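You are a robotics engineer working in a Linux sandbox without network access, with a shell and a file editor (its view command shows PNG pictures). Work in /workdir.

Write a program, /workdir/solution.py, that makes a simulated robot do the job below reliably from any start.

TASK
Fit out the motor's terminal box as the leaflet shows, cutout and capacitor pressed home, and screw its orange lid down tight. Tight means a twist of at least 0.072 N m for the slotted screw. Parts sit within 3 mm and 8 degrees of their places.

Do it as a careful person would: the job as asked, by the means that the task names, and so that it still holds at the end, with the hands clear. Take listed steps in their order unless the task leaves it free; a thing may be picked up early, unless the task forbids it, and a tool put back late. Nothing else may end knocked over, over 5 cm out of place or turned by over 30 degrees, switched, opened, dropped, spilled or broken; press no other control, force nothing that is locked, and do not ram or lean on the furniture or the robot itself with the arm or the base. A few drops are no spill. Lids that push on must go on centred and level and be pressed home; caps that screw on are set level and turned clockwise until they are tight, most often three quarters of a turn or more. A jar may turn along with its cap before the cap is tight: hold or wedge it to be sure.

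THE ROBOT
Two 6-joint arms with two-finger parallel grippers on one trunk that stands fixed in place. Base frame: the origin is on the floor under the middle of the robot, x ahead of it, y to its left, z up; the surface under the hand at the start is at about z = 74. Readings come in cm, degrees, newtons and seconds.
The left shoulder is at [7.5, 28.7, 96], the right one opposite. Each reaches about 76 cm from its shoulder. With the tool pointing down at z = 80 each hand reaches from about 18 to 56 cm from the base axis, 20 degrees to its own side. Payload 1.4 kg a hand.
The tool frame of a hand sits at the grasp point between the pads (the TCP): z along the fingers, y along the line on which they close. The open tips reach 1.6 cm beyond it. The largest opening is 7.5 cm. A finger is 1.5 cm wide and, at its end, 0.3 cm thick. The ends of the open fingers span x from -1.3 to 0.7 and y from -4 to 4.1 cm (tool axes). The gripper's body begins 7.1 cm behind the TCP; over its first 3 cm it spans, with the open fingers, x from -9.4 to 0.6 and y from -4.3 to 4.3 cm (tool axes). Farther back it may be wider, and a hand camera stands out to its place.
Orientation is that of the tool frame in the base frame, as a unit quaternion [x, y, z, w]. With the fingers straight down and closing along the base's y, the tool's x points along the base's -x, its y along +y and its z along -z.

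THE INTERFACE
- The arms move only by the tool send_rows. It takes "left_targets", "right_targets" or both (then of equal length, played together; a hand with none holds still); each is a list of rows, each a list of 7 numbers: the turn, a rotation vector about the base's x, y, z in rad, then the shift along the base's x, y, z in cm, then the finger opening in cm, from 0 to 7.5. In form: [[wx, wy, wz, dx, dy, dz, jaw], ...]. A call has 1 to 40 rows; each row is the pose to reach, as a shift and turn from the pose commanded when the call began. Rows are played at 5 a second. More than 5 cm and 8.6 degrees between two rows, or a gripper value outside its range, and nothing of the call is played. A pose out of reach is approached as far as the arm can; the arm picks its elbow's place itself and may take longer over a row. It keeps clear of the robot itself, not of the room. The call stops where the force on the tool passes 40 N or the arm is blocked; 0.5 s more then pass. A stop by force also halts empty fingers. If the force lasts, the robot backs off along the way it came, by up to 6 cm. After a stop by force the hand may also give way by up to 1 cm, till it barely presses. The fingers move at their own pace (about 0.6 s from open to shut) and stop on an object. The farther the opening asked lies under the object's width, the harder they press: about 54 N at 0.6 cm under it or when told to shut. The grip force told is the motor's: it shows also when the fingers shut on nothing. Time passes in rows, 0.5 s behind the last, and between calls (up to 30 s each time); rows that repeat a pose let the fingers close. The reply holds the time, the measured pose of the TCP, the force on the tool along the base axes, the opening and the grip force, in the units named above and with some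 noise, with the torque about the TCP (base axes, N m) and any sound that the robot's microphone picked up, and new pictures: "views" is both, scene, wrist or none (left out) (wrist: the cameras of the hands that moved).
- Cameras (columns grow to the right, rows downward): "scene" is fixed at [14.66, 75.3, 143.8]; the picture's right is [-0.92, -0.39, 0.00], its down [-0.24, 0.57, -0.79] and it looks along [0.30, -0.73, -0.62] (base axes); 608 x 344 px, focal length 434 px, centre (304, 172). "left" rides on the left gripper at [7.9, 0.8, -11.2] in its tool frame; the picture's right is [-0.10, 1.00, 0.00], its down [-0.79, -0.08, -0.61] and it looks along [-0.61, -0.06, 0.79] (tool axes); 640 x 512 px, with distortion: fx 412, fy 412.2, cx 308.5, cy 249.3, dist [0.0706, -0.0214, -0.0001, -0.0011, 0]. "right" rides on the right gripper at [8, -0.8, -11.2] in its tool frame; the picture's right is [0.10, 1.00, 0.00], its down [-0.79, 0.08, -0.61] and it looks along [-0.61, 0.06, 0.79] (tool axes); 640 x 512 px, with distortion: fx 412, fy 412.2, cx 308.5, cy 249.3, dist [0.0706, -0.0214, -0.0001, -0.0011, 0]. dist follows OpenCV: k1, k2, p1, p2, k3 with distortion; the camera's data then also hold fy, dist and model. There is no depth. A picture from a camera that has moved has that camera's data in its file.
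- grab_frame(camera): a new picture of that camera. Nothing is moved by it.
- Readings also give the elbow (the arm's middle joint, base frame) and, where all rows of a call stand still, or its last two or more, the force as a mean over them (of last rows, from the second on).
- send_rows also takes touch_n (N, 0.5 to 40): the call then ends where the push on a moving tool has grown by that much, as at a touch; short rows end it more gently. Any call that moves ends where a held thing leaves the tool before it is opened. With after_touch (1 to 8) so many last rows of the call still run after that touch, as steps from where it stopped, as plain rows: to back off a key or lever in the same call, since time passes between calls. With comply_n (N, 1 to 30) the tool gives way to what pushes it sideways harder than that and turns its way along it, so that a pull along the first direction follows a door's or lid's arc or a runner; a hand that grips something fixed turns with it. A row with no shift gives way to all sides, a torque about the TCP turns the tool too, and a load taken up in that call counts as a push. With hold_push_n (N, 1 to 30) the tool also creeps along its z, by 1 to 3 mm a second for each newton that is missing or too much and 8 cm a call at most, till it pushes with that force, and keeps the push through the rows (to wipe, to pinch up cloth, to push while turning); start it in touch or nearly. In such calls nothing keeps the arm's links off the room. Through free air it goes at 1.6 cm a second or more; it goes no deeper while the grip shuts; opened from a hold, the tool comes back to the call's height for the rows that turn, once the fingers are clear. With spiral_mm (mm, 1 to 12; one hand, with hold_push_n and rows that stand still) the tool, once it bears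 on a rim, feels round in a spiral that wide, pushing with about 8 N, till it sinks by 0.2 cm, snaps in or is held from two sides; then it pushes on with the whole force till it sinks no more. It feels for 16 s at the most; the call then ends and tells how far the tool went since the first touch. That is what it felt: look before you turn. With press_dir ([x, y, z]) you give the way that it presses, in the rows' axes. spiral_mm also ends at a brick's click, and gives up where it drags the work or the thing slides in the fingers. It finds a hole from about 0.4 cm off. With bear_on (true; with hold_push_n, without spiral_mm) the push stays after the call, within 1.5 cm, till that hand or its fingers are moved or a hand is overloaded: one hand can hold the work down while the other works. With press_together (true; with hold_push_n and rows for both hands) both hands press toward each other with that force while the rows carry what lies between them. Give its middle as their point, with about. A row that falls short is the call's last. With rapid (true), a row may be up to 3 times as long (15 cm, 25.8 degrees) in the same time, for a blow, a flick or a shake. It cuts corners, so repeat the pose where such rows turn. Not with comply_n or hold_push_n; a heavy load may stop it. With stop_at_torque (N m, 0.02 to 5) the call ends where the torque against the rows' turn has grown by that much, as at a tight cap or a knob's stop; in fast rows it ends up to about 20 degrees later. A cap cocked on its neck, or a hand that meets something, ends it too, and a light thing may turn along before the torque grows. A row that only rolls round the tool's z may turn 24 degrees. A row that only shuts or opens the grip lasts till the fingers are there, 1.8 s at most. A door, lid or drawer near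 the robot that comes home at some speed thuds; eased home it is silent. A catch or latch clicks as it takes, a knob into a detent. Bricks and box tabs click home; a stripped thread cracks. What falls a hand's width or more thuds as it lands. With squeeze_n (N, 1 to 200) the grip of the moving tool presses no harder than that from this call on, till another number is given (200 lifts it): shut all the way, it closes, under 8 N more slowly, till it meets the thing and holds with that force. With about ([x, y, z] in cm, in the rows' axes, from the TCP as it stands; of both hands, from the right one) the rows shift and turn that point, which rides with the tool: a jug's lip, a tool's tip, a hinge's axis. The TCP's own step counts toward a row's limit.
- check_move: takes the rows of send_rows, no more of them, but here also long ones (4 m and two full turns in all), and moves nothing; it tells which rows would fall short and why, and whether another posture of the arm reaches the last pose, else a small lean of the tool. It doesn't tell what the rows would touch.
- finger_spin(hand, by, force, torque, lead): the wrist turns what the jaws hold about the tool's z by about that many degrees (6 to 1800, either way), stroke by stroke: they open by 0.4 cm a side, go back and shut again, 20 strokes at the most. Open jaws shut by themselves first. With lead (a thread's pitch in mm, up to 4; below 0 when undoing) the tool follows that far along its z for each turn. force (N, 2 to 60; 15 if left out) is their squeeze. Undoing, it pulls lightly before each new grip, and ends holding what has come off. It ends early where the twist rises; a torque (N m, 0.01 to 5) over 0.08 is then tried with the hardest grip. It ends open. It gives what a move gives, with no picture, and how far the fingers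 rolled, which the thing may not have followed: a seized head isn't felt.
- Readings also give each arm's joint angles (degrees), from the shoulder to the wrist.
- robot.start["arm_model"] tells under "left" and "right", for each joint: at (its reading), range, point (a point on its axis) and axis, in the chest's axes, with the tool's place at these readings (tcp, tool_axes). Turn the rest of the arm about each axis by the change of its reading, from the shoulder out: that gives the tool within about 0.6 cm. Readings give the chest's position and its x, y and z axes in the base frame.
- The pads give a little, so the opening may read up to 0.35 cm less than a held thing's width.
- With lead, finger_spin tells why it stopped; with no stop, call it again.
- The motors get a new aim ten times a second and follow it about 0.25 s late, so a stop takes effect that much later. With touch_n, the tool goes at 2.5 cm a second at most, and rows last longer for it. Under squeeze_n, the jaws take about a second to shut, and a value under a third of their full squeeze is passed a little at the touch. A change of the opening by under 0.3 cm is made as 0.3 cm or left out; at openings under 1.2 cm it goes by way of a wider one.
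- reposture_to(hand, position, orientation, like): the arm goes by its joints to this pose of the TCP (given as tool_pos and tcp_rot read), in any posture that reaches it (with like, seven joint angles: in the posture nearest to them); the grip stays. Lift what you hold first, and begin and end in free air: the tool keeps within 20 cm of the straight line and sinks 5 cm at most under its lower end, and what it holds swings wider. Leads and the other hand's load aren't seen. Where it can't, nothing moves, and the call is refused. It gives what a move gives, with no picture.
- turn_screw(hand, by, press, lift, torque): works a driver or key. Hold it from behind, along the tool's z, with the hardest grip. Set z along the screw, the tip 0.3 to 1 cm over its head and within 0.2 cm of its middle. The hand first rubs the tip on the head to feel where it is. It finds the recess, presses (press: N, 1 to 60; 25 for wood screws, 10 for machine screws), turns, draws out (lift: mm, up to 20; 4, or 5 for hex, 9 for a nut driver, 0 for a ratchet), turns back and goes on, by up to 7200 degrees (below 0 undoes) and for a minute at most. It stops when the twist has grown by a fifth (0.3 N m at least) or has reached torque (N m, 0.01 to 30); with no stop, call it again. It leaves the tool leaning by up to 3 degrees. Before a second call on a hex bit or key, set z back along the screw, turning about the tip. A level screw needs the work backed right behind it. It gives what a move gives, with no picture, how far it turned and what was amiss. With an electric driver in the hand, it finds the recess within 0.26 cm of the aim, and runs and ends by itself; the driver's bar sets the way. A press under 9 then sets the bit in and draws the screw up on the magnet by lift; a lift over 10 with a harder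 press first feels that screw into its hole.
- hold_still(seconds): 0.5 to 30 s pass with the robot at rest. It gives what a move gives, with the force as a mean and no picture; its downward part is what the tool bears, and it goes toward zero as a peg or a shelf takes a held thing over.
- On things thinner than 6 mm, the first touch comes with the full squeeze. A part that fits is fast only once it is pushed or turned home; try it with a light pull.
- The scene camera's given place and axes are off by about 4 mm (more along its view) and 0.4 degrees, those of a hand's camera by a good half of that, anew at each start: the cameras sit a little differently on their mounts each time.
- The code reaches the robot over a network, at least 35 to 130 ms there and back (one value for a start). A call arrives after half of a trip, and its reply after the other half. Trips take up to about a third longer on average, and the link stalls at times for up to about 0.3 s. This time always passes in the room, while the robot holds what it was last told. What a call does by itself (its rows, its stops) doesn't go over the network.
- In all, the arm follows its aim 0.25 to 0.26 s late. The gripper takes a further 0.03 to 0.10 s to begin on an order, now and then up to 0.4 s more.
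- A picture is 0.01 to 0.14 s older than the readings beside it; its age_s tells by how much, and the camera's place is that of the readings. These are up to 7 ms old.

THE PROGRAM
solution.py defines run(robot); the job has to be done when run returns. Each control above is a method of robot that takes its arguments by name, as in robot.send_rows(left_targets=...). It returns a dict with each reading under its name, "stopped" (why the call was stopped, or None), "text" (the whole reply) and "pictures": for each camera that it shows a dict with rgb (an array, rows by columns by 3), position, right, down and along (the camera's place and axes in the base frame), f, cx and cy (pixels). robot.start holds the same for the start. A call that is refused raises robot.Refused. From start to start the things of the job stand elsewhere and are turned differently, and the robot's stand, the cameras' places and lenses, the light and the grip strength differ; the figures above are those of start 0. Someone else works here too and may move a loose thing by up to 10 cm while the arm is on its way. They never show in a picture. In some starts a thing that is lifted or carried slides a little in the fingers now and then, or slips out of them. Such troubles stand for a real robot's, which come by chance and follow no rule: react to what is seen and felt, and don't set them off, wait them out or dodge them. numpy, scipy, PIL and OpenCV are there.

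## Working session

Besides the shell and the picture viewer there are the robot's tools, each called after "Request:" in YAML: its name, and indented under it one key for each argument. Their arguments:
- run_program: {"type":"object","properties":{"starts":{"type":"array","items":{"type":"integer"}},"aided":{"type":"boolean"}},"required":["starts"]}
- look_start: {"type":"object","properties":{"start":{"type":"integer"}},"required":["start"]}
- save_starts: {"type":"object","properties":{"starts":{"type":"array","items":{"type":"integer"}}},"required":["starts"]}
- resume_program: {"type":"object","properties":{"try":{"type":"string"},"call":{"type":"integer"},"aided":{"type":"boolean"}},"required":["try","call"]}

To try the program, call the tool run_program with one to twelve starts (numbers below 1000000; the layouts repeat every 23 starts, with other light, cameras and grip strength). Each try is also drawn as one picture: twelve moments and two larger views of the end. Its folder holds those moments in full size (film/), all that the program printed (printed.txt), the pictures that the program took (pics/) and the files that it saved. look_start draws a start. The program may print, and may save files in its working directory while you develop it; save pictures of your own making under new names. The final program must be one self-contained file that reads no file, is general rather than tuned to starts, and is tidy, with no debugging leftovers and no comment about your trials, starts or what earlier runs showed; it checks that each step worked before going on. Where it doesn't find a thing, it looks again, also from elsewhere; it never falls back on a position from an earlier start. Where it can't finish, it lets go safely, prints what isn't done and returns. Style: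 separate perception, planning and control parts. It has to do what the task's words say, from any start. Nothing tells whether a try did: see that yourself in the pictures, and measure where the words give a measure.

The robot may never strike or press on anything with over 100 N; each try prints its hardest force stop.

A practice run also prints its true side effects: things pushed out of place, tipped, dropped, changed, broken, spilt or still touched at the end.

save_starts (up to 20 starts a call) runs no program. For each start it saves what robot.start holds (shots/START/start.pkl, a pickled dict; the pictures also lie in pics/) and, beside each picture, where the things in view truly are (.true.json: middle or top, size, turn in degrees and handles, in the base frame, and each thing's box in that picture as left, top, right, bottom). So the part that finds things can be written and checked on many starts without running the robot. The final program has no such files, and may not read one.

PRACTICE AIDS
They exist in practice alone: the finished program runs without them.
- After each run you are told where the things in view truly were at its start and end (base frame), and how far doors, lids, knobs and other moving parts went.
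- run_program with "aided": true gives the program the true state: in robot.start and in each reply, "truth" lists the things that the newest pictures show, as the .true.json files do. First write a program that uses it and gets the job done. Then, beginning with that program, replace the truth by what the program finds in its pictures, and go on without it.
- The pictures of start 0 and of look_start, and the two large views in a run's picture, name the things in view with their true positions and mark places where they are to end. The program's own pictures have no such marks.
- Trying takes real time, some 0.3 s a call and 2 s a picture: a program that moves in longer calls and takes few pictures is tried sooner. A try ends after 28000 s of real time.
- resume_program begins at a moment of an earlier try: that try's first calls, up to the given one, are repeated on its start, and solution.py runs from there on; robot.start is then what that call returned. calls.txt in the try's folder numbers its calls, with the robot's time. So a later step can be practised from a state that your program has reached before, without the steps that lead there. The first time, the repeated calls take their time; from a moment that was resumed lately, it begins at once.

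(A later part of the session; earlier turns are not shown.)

```bash
cd /workdir && sed -n '/===== fit the grommet/,$p' runs/077_start146/log.txt | cut -c1-230 | head -40; echo; sed -n '/===== set screw 2/,/===== tighten the screw in hole 1/p' runs/077_start149/log.txt | grep -v " aim " | cut -c1-230 | head -60; grep -l "" runs/0[67]*_start*/log.txt | while read f; do n=$(echo $f | sed 's/.*_start\([0-9]*\).*/\1/'); if [ $((n%23)) = 8 ]; then echo $f; sed -n '/===== fit the grommet/,/===== put/p' $f | grep -E "PLAN|TROUBLE" | cut -c1-200; fi; done
```

```text
[297 t=518] ===== fit the grommet
[310 t=553] LOST grommet [ 41.21 -41.35] ([60.0, 1.9, 74.9], 0, 178.0)
[312 t=559] stock [('ommet', [46.0, -40.0])]
[323 t=587] LOST grommet [ 45.94 -40.19] ([60.0, 1.9, 74.9], 0, 178.0)
[325 t=593] stock []
[327 t=598] stock []
[329 t=603] stock []
[329 t=603] stock []
 again [ 0.32  0.31  0.13 -1.03]
[329 t=603] stock []
[366 t=680] stock [('ommet', [60.0, 1.0])]
[376 t=720] PLAN grommet [60.08  1.82] rest 0 score 0.85 right stop [33.56 -1.84] lean -60 cost 20.4 ASKEW tilt 45 yaw 38 o 3.7 true ([60.0, 1.9, 74.9], 0, 178.0)
[378 t=752] PLAN grommet [60.08  1.82] rest 0 score 0.85 right stop [33.56 -1.84] lean -60 cost 18.7 ASKEW tilt 50 yaw 32 o 4.7 true ([60.0, 1.9, 74.9], 0, 178.0)
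[380 t=784] PLAN RAKE grommet [60.08  1.82] right cost 24.7 slack 0.7 lean -68 stroke [ 2.15 -1.81  0.  ] tip [59.56  2.85 76.23] true ([60.0, 1.9, 74.9], 0, 178.0)
 again [-0.62  0.1   0.29 -0.27]
[394 t=838] PLAN RAKE grommet [60.33  0.98] right cost 21.7 slack 0.0 lean -61 stroke [ 1.42 -2.46  0.  ] tip [60.03  2.39 76.26] true ([60.6, 1.3, 74.9], 0, 177.0)
 again [-0.43  0.39  0.01 -0.26]
[410 t=896] PLAN RAKE grommet [60.72  1.01] right cost 18.4 slack 0.0 lean -58 stroke [1.8  3.12 0.  ] tip [60.06 -0.77 76.01] true ([60.7, 1.0, 74.9], 0, 176.0)
 again [-1.28  0.06  0.24 -0.28]
[425 t=951] PLAN none grommet [61.26  2.89]
[427 t=983] PLAN none grommet [61.26  2.89]
[429 t=1016] PLAN none grommet [61.26  2.89]
[432 t=1054] PLAN none grommet [61.26  2.89]
[432 t=1054] TROUBLE the grommet lies where it cannot be gripped

[335 t=599] ===== set screw 2
[341 t=612] PLAN RAKE screw [ 17.37 -36.49] right cost 13.6 slack 0.0 lean -40 stroke [ -1.88 -10.64   0.  ] tip [ 17.24 -35.65  75.17] true ([17.1, -36.5, 74.3], 80, 92.0)
 again [-0.15 -0.13 -0.27 -0.04]
[358 t=672] LOST screw [ 15.61 -46.44] ([17.3, -37.8, 74.3], 80, 133.0)
[362 t=684] PLAN screw [ 53.94 -32.73] rest 0 score 0.75 right stop [41.78 -6.76] lean 7 cost 9.9 ASKEW tilt -6 yaw 21 o 2.5 true ([53.6, -32.8, 74.3], 80, 127.0)
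[364 t=716] PLAN screw [ 53.94 -32.73] rest 0 score 0.75 right stop [41.78 -6.76] lean 4 cost 10.7 ASKEW tilt -0 yaw 43 o 3.5 true ([53.6, -32.8, 74.3], 80, 127.0)
[366 t=750] PLAN screw [ 53.94 -32.73] rest 0 score 0.75 right stop [41.78 -6.76] lean 0 cost 7.4 ASKEW tilt 1 yaw 37 o 2.5 true ([53.6, -32.8, 74.3], 80, 127.0)
 again [-0.61  0.02 -0.22  0.11]
  tips [0.15 0.35 1.08]
  tips [0.24 0.02 1.08]
picked screw right w0.88 lean 0/0 cost 7.4 [0.25 0.13 1.29] [ 0.31 -0.    1.28] 0.81
  grip change [0. 0. 0.] [0. 0. 0.] goal
[386 t=806] put down [41.91 -6.84]
[390 t=811] PLAN screw [42.07 -6.99] rest 0 score 1.00 right stop [ 27.78 -58.76] lean 4 cost 13.3  true ([41.5, -6.7, 74.3], 80, 101.0)
 again [-0.14 -0.08  0.15 -0.19]
  tips [ 0.22 -0.08  1.16]
  tips [0.04 0.04 1.15]
picked screw right w0.88 lean 4/4 cost 13.3 [ 0.06 -0.    1.29] [ 0.05 -0.02  1.12] 0.78
  grip change [ 0.  0. -0.] [-0.01 -0.02 -0.18] goal
[411 t=859] put down [ 27.85 -58.82]
[415 t=863] PLAN screw [ 27.96 -58.67] rest 0 score 1.00 right final lean -39 cost 9.3  true ([27.6, -58.6, 74.3], 80, -175.0)
 again [ 0.11 -0.56  0.08 -0.09]
  tips [0.35 0.04 1.14]
  tips [0.09 0.07 1.34]
picked screw right w0.88 lean -39/40 cost 9.3 [ 0.04 -0.    1.38] [0.04 0.   1.41] 0.78
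  grip change [ 0. -0.  0.] [-0.01  0.    0.03] goal
[448 t=926] seated [-1.63  0.89 -0.28  0.02  0.02  0.09] [(-4.3, 5.5, 0.4, 0, -137.0), (-4.3, -5.5, 0.4, 0, -112.0)]
CHECKPOINT s7 call 448 t=926.0
[448 t=926] ===== set screw 3
[452 t=934] PLAN screw [ 48.41 -41.12] rest 0 score 0.73 right stop [41.78 -6.76] lean 28 cost 5.3 ASKEW tilt 12 yaw -22 o 2.5 true ([48.3, -41.5, 74.4], 79, -111.0)
 again [ 0.43 -0.02 -0.24 -0.15]
  tips [-0.61 -0.05  1.54]
picked screw right w0.88 lean 28/28 cost 5.3 [-0.33  0.02  1.39] [-0.26 -0.    1.23] 0.78
  grip change [0. 0. 0.] [0. 0. 0.] goal
[474 t=997] put down [41.92 -6.46]
[477 t=1001] PLAN screw [41.28 -6.61] rest 0 score 1.00 right stop [ 27.78 -58.76] lean 4 cost 13.3  true ([41.4, -6.5, 74.3], 80, -149.0)
 again [-0.17  0.22  0.14  0.64]
  tips [0.46 0.1  1.18]
  tips [ 0.02 -0.11  1.14]
picked screw right w0.88 lean 4/4 cost 13.3 [ 0.06 -0.    1.29] [-0.03 -0.02  1.12] 0.78
  grip change [ 0.  0. -0.] [-0.09 -0.02 -0.17] goal
[498 t=1049] put down [ 27.79 -58.54]
[502 t=1053] PLAN screw [ 27.87 -58.41] rest 0 score 1.00 right final lean -39 cost 9.3  true ([27.5, -58.4, 74.3], 80, -32.0)
 again [-0.28 -0.6   0.07  0.1 ]
  tips [0.11 0.04 1.33]
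picked screw right w0.88 lean -39/40 cost 9.3 [ 0.04 -0.    1.38] [0.04 0.   1.4 ] 0.78
  grip change [ 0. -0.  0.] [-0.    0.    0.02] goal
[532 t=1102] seated [ 0.66 -0.35 -0.04  0.06 -0.02 -0.06] [(4.3, -5.5, 0.4, 0, 102.0), (-4.3, -5.5, 0.4, 0, -112.0)]
CHECKPOINT s8 call 532 t=1102.2
[532 t=1102] ===== set screw 4
[536 t=1110] stock [('screw', [18.0, -38.0])]
[538 t=1112] PLAN RAKE screw [ 17.72 -38.11] right cost 14.1 slack 0.0 lean -52 stroke [-5.12 -8.87  0.  ] tip [ 17.83 -37.32  75.09] true ([17.3, -37.8, 74.3], 80, 133.0)
 again [ 0.79 -0.29 -0.3  -0.33]
  [546 t=1144.4] right hand out of reach, approached as far as the arm can: row 1 (row 1: the arm would meet the robot's body; short by 0.4 cm and 0.0 degrees)
[547 t=1145] TROUBLE a pose was out of the right arm's reach
Trying again: a pose was out of the right arm's reach.
[554 t=1157] PLAN RAKE screw [ 17.73 -37.98] right cost 15.8 slack 0.0 lean -31 stroke [1.1  6.25 0.  ] tip [ 17.28 -39.91  75.  ] true ([17.3, -37.8, 74.3], 80, 133.0)
 again [ 0.8   0.03 -0.47 -0.24]
[572 t=1219] LOST screw [ 18.71 -32.41] ([17.2, -37.3, 74.3], 80, 109.0)
[574 t=1223] stock [('screw', [17.0, -38.0])]
runs/064_start31/log.txt
[220 t=404] PLAN none grommet [59.76  1.99]
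[222 t=409] PLAN none grommet [59.76  1.99]
[225 t=421] PLAN none grommet [59.76  1.99]
[227 t=429] PLAN none grommet [59.76  1.99]
[231 t=445] TROUBLE the grommet lies where it cannot be gripped
runs/067_start54/log.txt
[213 t=404] PLAN none grommet [59.85  1.95]
[215 t=436] PLAN none grommet [59.85  1.95]
[219 t=476] PLAN none grommet [59.85  1.95]
[221 t=508] PLAN none grommet [59.85  1.95]
[223 t=540] TROUBLE the grommet lies where it cannot be gripped
runs/070_start100/log.txt
[225 t=421] PLAN grommet [59.86  1.87] rest 0 score 0.70 right stop [33.44 -2.01] lean -60 cost 19.6 ASKEW tilt 51 yaw 34 o 4.7 true ([60.0, 1.8, 74.9], 0, 178.0)
[238 t=477] TROUBLE the fingers did not close on the grommet as they should
[242 t=485] PLAN none grommet [59.67  2.99]
[244 t=516] PLAN none grommet [59.67  2.99]
[247 t=555] PLAN none grommet [59.67  2.99]
[251 t=596] PLAN grommet [59.67  2.99] rest 0 score 0.70 right stop [33.44 -2.01] lean -59 cost 22.2 ASKEW tilt 45 yaw 18 o 3.7 true ([59.7, 3.2, 74.9], 0, -157.0)
[261 t=641] TROUBLE the fingers did not close on the grommet as they should
[266 t=651] PLAN none grommet [59.53  3.51]
[268 t=683] PLAN none grommet [59.53  3.51]
[271 t=720] PLAN none grommet [59.53  3.51]
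[274 t=759] PLAN none grommet [59.53  3.51]
[276 t=792] TROUBLE the grommet lies where it cannot be gripped
runs/070_start77/log.txt
[204 t=397] PLAN grommet [59.94  1.82] rest 0 score 0.71 right stop [33.47 -2.09] lean -60 cost 17.9 ASKEW tilt 50 yaw 32 o 3.7 true ([60.0, 1.8, 74.9], 0, 178.0)
[214 t=441] TROUBLE the fingers did not close on the grommet as they should
[218 t=449] PLAN grommet [60.03  2.64] rest 0 score 0.71 right stop [33.47 -2.09] lean -59 cost 27.1 ASKEW tilt 44 yaw 27 o 3.7 true ([60.0, 2.9, 74.9], 0, -166.0)
[229 t=494] TROUBLE the fingers did not close on the grommet as they should
[234 t=504] PLAN none grommet [59.32  3.96]
[237 t=542] PLAN none grommet [59.32  3.96]
[240 t=581] PLAN none grommet [59.32  3.96]
[243 t=620] PLAN none grommet [59.32  3.96]
[247 t=661] TROUBLE the grommet lies where it cannot be gripped
runs/073_start77/log.txt
[204 t=397] PLAN grommet [59.92  1.82] rest 0 score 0.71 right stop [33.47 -2.09] lean -60 cost 19.2 ASKEW tilt 49 yaw 33 o 4.7 true ([60.0, 1.8, 74.9], 0, 178.0)
[206 t=428] PLAN grommet [59.92  1.82] rest 0 score 0.71 right stop [33.47 -2.09] lean -60 cost 17.9 ASKEW tilt 50 yaw 33 o 3.7 true ([60.0, 1.8, 74.9], 0, 178.0)
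[209 t=467] PLAN RAKE grommet [59.92  1.82] right cost 28.5 slack 0.7 lean -66 stroke [ 2.19 -1.84  0.  ] tip [59.31  2.94 76.24] true ([60.0, 1.8, 74.9], 0, 178.0)
[222 t=521] PLAN RAKE grommet [59.98  1.36] right cost 28.3 slack 0.0 lean -61 stroke [-0.5  -2.84  0.  ] tip [60.53  2.8  76.27] true ([60.0, 1.6, 74.9], 0, 178.0)
[235 t=574] PLAN RAKE grommet [59.54 -0.37] right cost 15.4 slack 0.0 lean -54 stroke [ 1.14 -6.46  0.  ] tip [59.74  1.09 76.22] true ([59.6, -0.1, 74.9], 0, -179.0)
[252 t=634] PLAN grommet [60.05 -3.9 ] rest 0 score 1.05 right stop [33.47 -2.09] lean -32 cost 4.3 ASKEW tilt 22 yaw 4 o 3.7 true ([60.1, -3.7, 74.9], 0, 178.0)
[268 t=683] TROUBLE stopped in row 4 (right hand): the held thing left the tool; the commanded pose is now the measured one
[274 t=691] PLAN grommet [33.72 -2.09] rest 0 score 1.06 right final lean -25 cost 7.4  true ([33.7, -2.3, 74.9], 0, 142.0)
runs/077_start146/log.txt
[376 t=720] PLAN grommet [60.08  1.82] rest 0 score 0.85 right stop [33.56 -1.84] lean -60 cost 20.4 ASKEW tilt 45 yaw 38 o 3.7 true ([60.0, 1.9, 74.9], 0, 178.0)
[378 t=752] PLAN grommet [60.08  1.82] rest 0 score 0.85 right stop [33.56 -1.84] lean -60 cost 18.7 ASKEW tilt 50 yaw 32 o 4.7 true ([60.0, 1.9, 74.9], 0, 178.0)
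[380 t=784] PLAN RAKE grommet [60.08  1.82] right cost 24.7 slack 0.7 lean -68 stroke [ 2.15 -1.81  0.  ] tip [59.56  2.85 76.23] true ([60.0, 1.9, 74.9], 0, 178.0)
[394 t=838] PLAN RAKE grommet [60.33  0.98] right cost 21.7 slack 0.0 lean -61 stroke [ 1.42 -2.46  0.  ] tip [60.03  2.39 76.26] true ([60.6, 1.3, 74.9], 0, 177.0)
[410 t=896] PLAN RAKE grommet [60.72  1.01] right cost 18.4 slack 0.0 lean -58 stroke [1.8  3.12 0.  ] tip [60.06 -0.77 76.01] true ([60.7, 1.0, 74.9], 0, 176.0)
[425 t=951] PLAN none grommet [61.26  2.89]
[427 t=983] PLAN none grommet [61.26  2.89]
[429 t=1016] PLAN none grommet [61.26  2.89]
[432 t=1054] PLAN none grommet [61.26  2.89]
[432 t=1054] TROUBLE the grommet lies where it cannot be gripped
```

```bash
cd /workdir && sed -n 1,158p src/40_planning.py; sed -n 245,272p src/40_planning.py; sed -n 400,566p src/40_planning.py
```

```text
# ======================================================================================
# Planning: what is in the way, free paths, viewpoints, grasps and regrasps.
# ======================================================================================

FAR, BENCH_SPARE, BENCH_RISE, RAKE_RISE = 4.0, 1.2, 2.5, 1.2
STROKE_OPENING, STROKE_LIFT = 1.8, 1.5
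JOINT_REACH = np.array([40.0, 40.0, 35.0, 22.0, 16.0, 10.0])


class Obstacle:
    """A cuboid whose edges along its z may be rounded, as far as to a cylinder."""

    def __init__(self, pose, half, rounding=0.0):
        self.pose, self.half, self.rounding = pose, np.array(half, float), rounding
        self.extent = np.abs(pose[:3, :3]) @ self.half

    def distance(self, points):
        out = np.abs((points - self.pose[:3, 3]) @ self.pose[:3, :3]) - self.half
        section = out[:, :2] + self.rounding
        side = np.linalg.norm(np.maximum(section, 0), axis=1) + np.minimum(section.max(1), 0) - self.rounding
        return np.hypot(np.maximum(side, 0), np.maximum(out[:, 2], 0)) + np.minimum(np.maximum(side, out[:, 2]), 0)


def bounds(pose, points):
    low, high = np.min(points, 0), np.max(points, 0)
    return Obstacle(pose @ frame(pos=(low + high) / 2), (high - low) / 2)


def part_obstacles(part, pose):
    if part is CAPACITOR:
        return [Obstacle(pose @ frame(rx(90), (0, -0.2, 0)), (1.5, 1.5, 3.1), 1.5)]
    return [bounds(pose, solid) for solid in part.shape.solids] if part is LID else [bounds(pose, part.shape.points)]


def motor_obstacles(box, slack):
    def barrel(y0, y1, radius):
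        return Obstacle(box @ frame(rx(90), (0, (y0 + y1) / 2, -8.3)), (radius, radius, (y1 - y0) / 2), radius)

    things = [barrel(-7, 7, 5.7 - slack), barrel(7, 10, 5.0 - slack), barrel(-9.6, -7, 3.6), barrel(-11.8, -9, 0.8)]
    things += [bounds(box, MOTOR_FOOT)] + [bounds(box, s) for s in BOX.solids]
    things += [Obstacle(box @ shift(x, y, -1.2), (0.6, 0.6, 1.2), 0.6) for x, y, _ in HOLES]
    things += [bounds(box, cuboid(-0.9, 0.9, -1.1, 1.1, -0.6, 0) + SOCKET)]
    for side in (-1, 1):
        things += [bounds(box, cuboid(x - 0.25, x + 0.25, side, side * 1.8, 0, 2.1) + CLIPS) for x in (-1.65, 1.65)]
    return things


DECK = bounds(np.eye(4), np.vstack([PLATFORM.points - 0.3, PLATFORM.points + 0.3]))
STAND = [DECK, Obstacle(shift(-3, 0, 130), (4, 4, 42), 4), Obstacle(shift(5, 0, 60), (9, 9, 27), 9)]
ARM_RADII = np.array([3.9, 3.3, 4.5, 4, 4, 4.5, 5, 5, 4, 4, 4])


def ball_grid(xs, ys, z, radius):
    return [(x, y, z, radius) for x in xs for y in ys]


def hand_balls(name, opening):
    """Spheres (x, y, z, radius) in the tool's frame that stand for the fingers, the gripper and its camera."""
    sections, balls = np.vstack([FINGER, FINGER_ROOT[1:]])[::-1], []
    for z in (1.37, 1.0, 0.55, 0.0, -0.7, -1.5, -2.4, -3.5, -4.8, -6.2):
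        back, front, thick = (np.interp(z, sections[:, 0], sections[:, k]) for k in (1, 2, 3))
        count = int(np.ceil((front - back - thick) / max(0.45, 0.9 * thick))) + 1
        xs = np.linspace(back + thick / 2, front - thick / 2, count)
        balls += ball_grid(xs, np.array([-1, 1]) * (opening + thick) / 2, z, thick / 2 * (1 if z > -1 else 1.25))
    balls += ball_grid(np.linspace(-8.3, -0.5, 4), np.linspace(-3.3, 3.3, 4), -8.5, 1.9)
    camera = CAMERA_MOUNT[name][:3, 3] - CAMERA_MOUNT[name][:3, 2]
    balls += [(*camera, 2.4), (-4.4, 0, -12.5, 3.7), (-4.4, 0, -16.6, 4.0)]
    return np.array(balls + ball_grid((0.8, 2.8, 4.8), (camera[1] / 2,), -12.0, 1.1))


def carried_balls(part, grip):
    axes = [np.linspace(a, b, int((b - a) / 1.6) + 2) for a, b in zip(part.low, part.high)]
    points = np.stack(np.meshgrid(*axes), -1).reshape(-1, 3)
    return np.c_[apply(grip, points), np.full(len(points), 0.1)]


def place_balls(arm, postures, balls):
    """Centres and radii of the hand's spheres and then the arm's, for an array of postures."""
    tool, axes, joints = arm.chain(postures)
    shoulder, elbow, pitch, wrist = (joints[:, k] for k in (1, 2, 3, 4))
    links = [wrist + 6.0 * axes[:, 4], wrist + 3.5 * axes[:, 4]]
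    links += [pitch + t * (elbow - pitch) for t in (0, 0.2, 0.4, 0.6, 0.8, 1)]
    links += [shoulder + t * (elbow - shoulder) for t in (0.7, 0.45, 0.2)]
    return np.concatenate([apply(tool, balls[:, :3]), np.stack(links, 1)], 1), np.r_[balls[:, 3], ARM_RADII]


def arm_obstacles(arm, posture, opening):
    """An arm at rest, for the other one to keep away from."""
    tool, _, joints = arm.chain(posture)
    things = [bounds(tool, cuboid(-9.4, 1, -3 - opening / 2, 3 + opening / 2, -20, TIP_Z))]
    things += [bounds(tool, cuboid(0, 11, -3, 3, -14.5, -9.5))]
    for a, b in zip(joints[1:4], joints[2:5]):
        turn = Rotation.align_vectors([b - a], [Z])[0].as_matrix()
        things.append(Obstacle(frame(turn, (a + b) / 2), (5.5, 5.5, np.linalg.norm(b - a) / 2 + 5), 5.5))
    return things


class Space:
    """The room in which one arm may move."""

    def __init__(self, arm, obstacles, floor=TABLE_Z):
        self.arm, self.name, self.obstacles, self.floor = arm, arm.name, STAND + list(obstacles), floor

    def distance(self, points, reach):
        """How far points are from the nearest obstacle, where that is less than reach."""
        gap = np.full(len(points), float(reach))
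        low, high = points.min(0) - reach, points.max(0) + reach
        for thing in self.obstacles:
            centre = thing.pose[:3, 3]
            if np.all(centre + thing.extent > low) and np.all(centre - thing.extent < high):
                near = np.flatnonzero(np.abs(points[:, 2] - centre[2]) < thing.extent[2] + reach)
                near = near[np.all(np.abs(points[near, :2] - centre[:2]) < thing.extent[:2] + reach, 1)]
                gap[near] = np.minimum(gap[near], thing.distance(points[near]))
        return gap

    def gaps(self, postures, balls):
        """The clearance of each of the hand's spheres, then of the arm's, for each posture."""
        centres, radii = place_balls(self.arm, postures, balls)
        gap = self.distance(centres.reshape(-1, 3), FAR + 5).reshape(centres.shape[:2])
        gap = np.minimum(gap, centres[..., 2] - self.floor)
        hand = slice(0, len(balls))
        for own in (centres[:, -1:], centres[:, -2:-1], centres[:, -3:-2], self.arm.base - 2 * Z):
            gap[:, hand] = np.minimum(gap[:, hand], np.linalg.norm(centres[:, hand] - own, axis=2) - 5.5)
        return np.minimum(gap - radii, FAR)[:, :-1]

    def clearance(self, postures, balls):
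        return self.gaps(np.atleast_2d(postures), balls).min(1)

    def strain(self, postures):
        """A cost that grows towards the joints' limits and a straight elbow; infinite beyond them."""
        room = self.arm.room(postures)
        bend = np.degrees(postures[..., 2] - JOINT_LOW[2])
        cost = (np.maximum(11 - room, 0) / 6) ** 2 + (np.maximum(26 - bend, 0) / 15) ** 2
        return np.where(room > 3, cost, np.inf)

    def work_cost(self, tools, opening, touch=0.1, penalty=np.inf):
        """The cost of working at these tool poses. Only the fingertips may come as close as touch; whatever comes
        too close adds the penalty."""
        postures = self.arm.solve(tools)
        cost = self.strain(postures)
        open_ = np.flatnonzero(np.isfinite(cost))
        if len(open_):
            balls = hand_balls(self.name, opening)
            need = np.r_[np.interp(balls[:, 2], (-7, -2, 0.5), (0.6, 0.3, touch)), np.ones(len(ARM_RADII) - 1)]
            spare = (self.gaps(postures[open_], balls) - need) / (need + 0.3 - touch)
            least = spare.min(1)
            cost[open_] += 1.5 * np.maximum(1 - least, 0) ** 2 + np.where(least > 0, 0, penalty)
        return cost

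    def in_view(self, tools, point):
        """Whether the hand's camera has a free line of sight to a point from these tool poses."""
        cameras = (tools @ CAMERA_MOUNT[self.name])[:, None, :3, 3]
        way = cameras + np.linspace(0.2, 0.9, 8)[:, None] * (point - cameras)
        return self.distance(way.reshape(-1, 3), 1).reshape(len(tools), -1).min(1) > 0.3



@functools.lru_cache(maxsize=None)
def all_grasps(part):
    """All ways to hold a part: the tool's pose in the part's frame, the width and a cost for each."""
    tools, widths, costs = [], [], []
    for rank, (axis, width, centres) in enumerate(part.holds):
        across = unit(np.cross(axis, X if axis[1] else Y))
        for side in (axis, -axis):
            turns = np.array([np.cross(side, across), side, across]).T @ ry(np.arange(0, 360, 5))
            for off_centre, centre in enumerate(centres):
                for shallow, (x, z) in enumerate(part.pads):
                    tools.append(frame(turns, centre - turns @ (x, 0, z)))
                    widths += [width] * len(turns)
                    costs += [0.3 * rank + 0.4 * shallow + 0.6 * (off_centre > 0)] * len(turns)
    return Grasps(np.vstack(tools), np.array(widths), np.array(costs))


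def lean_of(tools):
    return np.degrees(np.arccos(np.clip(-tools[..., 2, 2], -1, 1)))


def lean_cost(tools):
    """Upright tools are preferred, and those whose camera looks down on the work."""
    lean = lean_of(tools)
    sight = np.degrees(np.arccos(np.clip(0.5 * tools[..., 2, 0] - 0.866 * tools[..., 2, 2], -1, 1)))
    return np.where(lean < 66, (lean / 40) ** 2 + (sight / 65) ** 4, np.inf)



def cheapest_ways(kind, ways, rng):
    """The cheapest ways of a kind and their costs, found by varying the better ones of a lot less and less."""
    ways = ways[np.isfinite(kind.poses(ways)[2])][:1500]
    for spread in np.geomspace(0.16, 0.02, 2 * len(kind.steps) - 2 if len(ways) else 0):
        ways = ways[np.argsort(kind.costs(ways, 10))[:30]]
        varied = np.repeat(ways, 10, 0) + rng.normal(0, spread, (10 * len(ways), len(kind.steps))) * kind.steps
        ways = np.vstack([ways, np.clip(varied, *kind.bounds)])
    best = sorted(zip(kind.costs(ways, np.inf), ways), key=first)[:8] if len(ways) else []
    return [(cost, way, kind) for cost, way in best if np.isfinite(cost)]


class Pinches:
    """Ways to pinch a lying part askew. Each is a square grasp's number, the shares of the greatest tilt and yaw
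    by which the tool is turned away from that, and how far the jaws push the part along the bench as they shut."""

    steps = (12, 1, 1, 2)

    def __init__(self, thing, space, width, spare):
        self.thing, self.space, self.width, self.opening = thing, space, width, min(width + spare, FULL_OPENING)
        self.crowded = Space(space.arm, space.obstacles + part_obstacles(thing.part, thing.pose))
        self.grasps = all_grasps(thing.part)
        squares, balls = thing.pose @ self.grasps.tool, hand_balls(space.name, width)
        clear = (apply(squares, balls[:, :3])[..., 2] - balls[:, 3])[:, balls[:, 2] < -7].min(1) > TABLE_Z + 0.5
        self.level = np.flatnonzero(clear & (self.grasps.width == width) & (np.abs(squares[:, 2, 1]) < 0.3))
        self.bounds = (0, -1, -1, -1), (len(self.level) - 1, 1, 1, 1)

    def poses(self, ways):
        """The shut tool's poses with the fingertips clear of the bench, the grips that result, and their costs."""
        part, chosen, (tilt, yaw, push) = self.thing.part, self.level[ways[:, 0].astype(int)], ways[:, 1:].T
        square, most = self.thing.pose @ self.grasps.tool[chosen], (18, 28) if part is LID else (58, 50)
        facing, pivot = rz(heading(square[:, :3, 1].T)), apply(square, [Z])[:, 0]
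        turn = rz(most[1] * yaw) @ facing @ ry(most[0] * tilt) @ np.swapaxes(facing, 1, 2)
        tools = frame(turn, pivot) @ frame(pos=-pivot) @ square
        lowest = apply(tools, finger_shape(self.width).points)[..., 2].min(1)
        back = frame(pos=np.outer(np.maximum(TABLE_Z - lowest, 0) / np.minimum(tools[:, 2, 2], -0.1), Z))
        tools, grips = tools @ back, inverse(self.grasps.tool[chosen] @ back)
        tools[:, :2, 3] += push[:, None] * unit(tools[:, :2, 1])
        depth = apply(grips, part.holds[0][2][:1])[:, 0, 2] * (part is not LID)
        cost = self.grasps.cost[chosen] + 5 * (tilt**2 + yaw**2 + push**2) + 8 * np.maximum(depth - 1.2, 0) + lean_cost(tools) / 2
        return tools, grips, np.where(depth < TIP_Z + 0.1, cost + self.space.strain(self.space.arm.solve(tools)), np.inf)

    def sinks(self, tools):
        return (self.opening - self.width) / 2 * np.abs(tools[..., 2, 1])

    def costs(self, ways, penalty):
        tools, _, cost = self.poses(ways)
        low, high = (frame(pos=np.outer(self.sinks(tools) + z, Z)) @ tools for z in (0.3, BENCH_RISE))
        cost += sum(self.crowded.work_cost(raised, self.opening, 0.25, penalty) for raised in (low, high)) / 2
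        cost[~self.space.in_view(high, self.thing.pose[:3, 3] + Z / 2)] += penalty
        return cost + self.space.work_cost(tools, self.width, -0.05, penalty) + self.opening - self.width

    def best(self, rng):
        return cheapest_ways(self, rng.uniform(*self.bounds, (25000, 4)) * (1, 1, 1, 0.3), rng) if len(self.level) else []


def plan_fetch(thing, stops, spaces, rng):
    """A move that brings a part which cannot be gripped squarely to a better place on the bench; or None."""
    stops = [on_bench(thing.part, shift(z=0.3) @ s.pose) for s in stops if np.linalg.norm((s.pose - thing.pose)[:2, 3]) > 5]
    widths = np.unique(all_grasps(thing.part).width)
    kinds = [Pinches(thing, *choice) for choice in itertools.product(spaces, widths, (1.6, 2.6))]
    options = [option for kind in kinds for option in kind.best(rng)]
    for anyhow, (cost, way, kind) in itertools.product((False, True), sorted(options, key=first)[:16]):
        (tool,), (grip,), _ = kind.poses(way[None])
        choices = [any_way_up(stop, thing.part, grip, kind.width) for stop in stops] if anyhow else stops
        stop, sink = easiest_stop(choices, kind.space, grip, kind.width), kind.sinks(tool)
        if stop:
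            move = Move(kind.space.name, inverse(thing.pose) @ shift(z=sink) @ tool, kind.width, stop, False, cost)
            move.grip, move.opening, move.askew, move.sink = grip, kind.opening, True, sink
            return move
    return None


class Rakes:
    """Ways to rake a part along the bench with the shut fingertips. Each is the number of one of the given shifts,
    the tool's turn (about the vertical, down from it and about itself), its height as a share of the greatest, the
    gap to the part that it starts with, and the share of the shift that it makes."""

    steps = (6, 50, 40, 60, 2, 2, 2)

    def __init__(self, thing, space, shifts, efforts):
        self.space, self.shifts, self.efforts = space, np.array(shifts), np.array(efforts)
        self.body, self.centre = apply(thing.pose, thing.part.shape.points) - thing.pose[:3, 3], thing.pose[:3, 3]
        self.top = min(self.centre[2] + self.body[:, 2].max() - TABLE_Z, 3.0)
        depths = np.arange(TIP_Z, -2.5, -0.15)
        back, front, thick = (np.interp(-depths, -FINGER[:, 0], FINGER[:, k]) for k in (1, 2, 3))
        self.outline = np.vstack([np.c_[x, side * thick, depths] for x in (back, front) for side in (-1, 1)])
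        self.bounds = (0, -200, 0, -200, 0, 0, 0.4), (len(shifts) - 0.01, 200, 72, 200, 1, 0.8, 1)

    def poses(self, ways):
        """The tool's poses just behind the part, the shifts from there on, and their costs."""
        chosen, (around, lean, roll, height, gap, share) = ways[:, 0].astype(int), ways[:, 1:].T
        tools, ahead = frame(rz(around) @ ry(lean) @ rz(roll) @ DOWN), unit(self.shifts[chosen])
        tools[:, 2, 3] = height * (self.top - 0.1) - apply(tools, finger_shape(0).points)[..., 2].min(1)
        fingers = apply(tools, self.outline)
        lead = np.where(fingers[..., 2] < self.top, np.einsum("npi,ni->np", fingers, ahead), -99)
        touching = lead > lead.max(1, keepdims=True) - 0.4
        contact = np.einsum("npi,np->ni", fingers, touching / touching.sum(1, keepdims=True))
        behind = gap - (ahead @ self.body.T).min(1) + lead.max(1) - np.sum(contact * ahead, 1)
        tools[:, :3, 3] += (self.centre - contact - behind[:, None] * ahead) * (1, 1, 0) + TABLE_Z * Z
        broadside = np.abs(np.sum(unit(tools[:, :2, 1]) * ahead[:, :2], 1))
        cost = self.efforts[chosen] + contact[:, 2] + 2 * height + 3 * (3 - gap - broadside - share) + (lean / 55) ** 2
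        cost += self.space.strain(self.space.arm.solve(tools))
        return tools, share[:, None] * self.shifts[chosen] + gap[:, None] * ahead, cost

    def costs(self, ways, penalty):
        tools, shifts, cost = self.poses(ways)
        for share, height in ((0, RAKE_RISE), (0, 0.3), (0.5, 0.3), (1, 0.3)):
            cost += 1.5 * self.space.work_cost(frame(pos=share * shifts + height * Z) @ tools, 0, 0.1, penalty)
        return cost


def grip_chance(thing, place, spaces):
    """For which share of the turns that it may get a part can be gripped squarely at a place."""
    stations = [on_bench(thing.part, thing.part.resting(thing.rest, place, yaw)) for yaw in range(0, 360, 52)]
    return np.mean([any(np.isfinite(s.costs(space, all_grasps(thing.part), True)).any() for space in spaces) for s in stations])


def plan_rake(thing, spaces, clutter, rng):
    """A move that rakes a part towards a free place at which it is easier to grip; or None."""
    here, body = thing.pose[:3, 3], apply(thing.pose, carried_balls(thing.part, np.eye(4))[:, :3]) + 0.3 * Z
    room, inland = spaces[0].distance(body, 2).min(), clutter.inland(here)
    shifts, efforts = [], []
    for ahead in rz(np.arange(0, 360, 20)) @ X:
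        options = []
        for length in range(1, 14):
            if spaces[0].distance(body + length * ahead, 2).min() < min(room, 1.0) - 0.2:
                break
            if length % 3 == 1 and length > 1 and clutter.inland(here + length * ahead) >= min(inland, thing.part.radius + 4):
                options.append((0.3 * length + 8 * (1 - grip_chance(thing, here + length * ahead, spaces)), length))
        if options and min(options)[0] < 8.5:
            efforts.append(min(options)[0])
            shifts.append(min(options)[1] * ahead)
    kinds = [Rakes(thing, space, shifts, efforts) for space in spaces if shifts]
    options = [option for kind in kinds for option in cheapest_ways(kind, rng.uniform(*kind.bounds, (15000, 7)), rng)]
    if not options:
        return None
    cost, way, kind = min(options, key=first)
    (tool,), (stroke,), _ = kind.poses(way[None])
    move = Move(kind.space.name, inverse(thing.pose) @ tool, 0.0, None, False, cost)
    move.opening, move.stroke = 0.0, stroke
    return move


def plan_topple(thing, spaces, clutter, rng):
    """A move that tips a standing screw over, by a short stroke at the height of its shank; or None."""
    lying = Thing(SCREW, 0, shift(*thing.pose[:3, 3]))
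    move = plan_rake(lying, spaces, clutter, rng)
    if move:
        move.tool, move.stroke = inverse(thing.pose) @ shift(z=1.35) @ lying.pose @ move.tool, 3.5 * unit(move.stroke)
    return move


def easiest_stop(stops, space, grip, width):
    """The station at which a part that is held like this is best set down, upright if possible; or None."""
    grasp = Grasps(inverse(grip)[None], np.array([width]), [0])
    costs = [stop.costs(space, grasp, True)[0] + 3 * (stop.pose[2, 2] < 0.9) for stop in stops]
    return stops[int(np.argmin(costs))] if np.isfinite(costs).any() else None


def any_way_up(stop, part, grip, width):
    """A station near a stop at which an upright tool brings a part down to the bench, however it is held."""
    tool = frame(rz(heading((stop.pose @ inverse(grip))[:3, 1]) - 90) @ DOWN, stop.pose[:3, 3])
    lowest = apply(tool, np.vstack([apply(grip, part.shape.points), finger_shape(width).points]))[:, 2].min()
    return Station(shift(z=TABLE_Z + 0.2 - lowest) @ tool @ grip, 0.5, stop.rise, -0.2)
```

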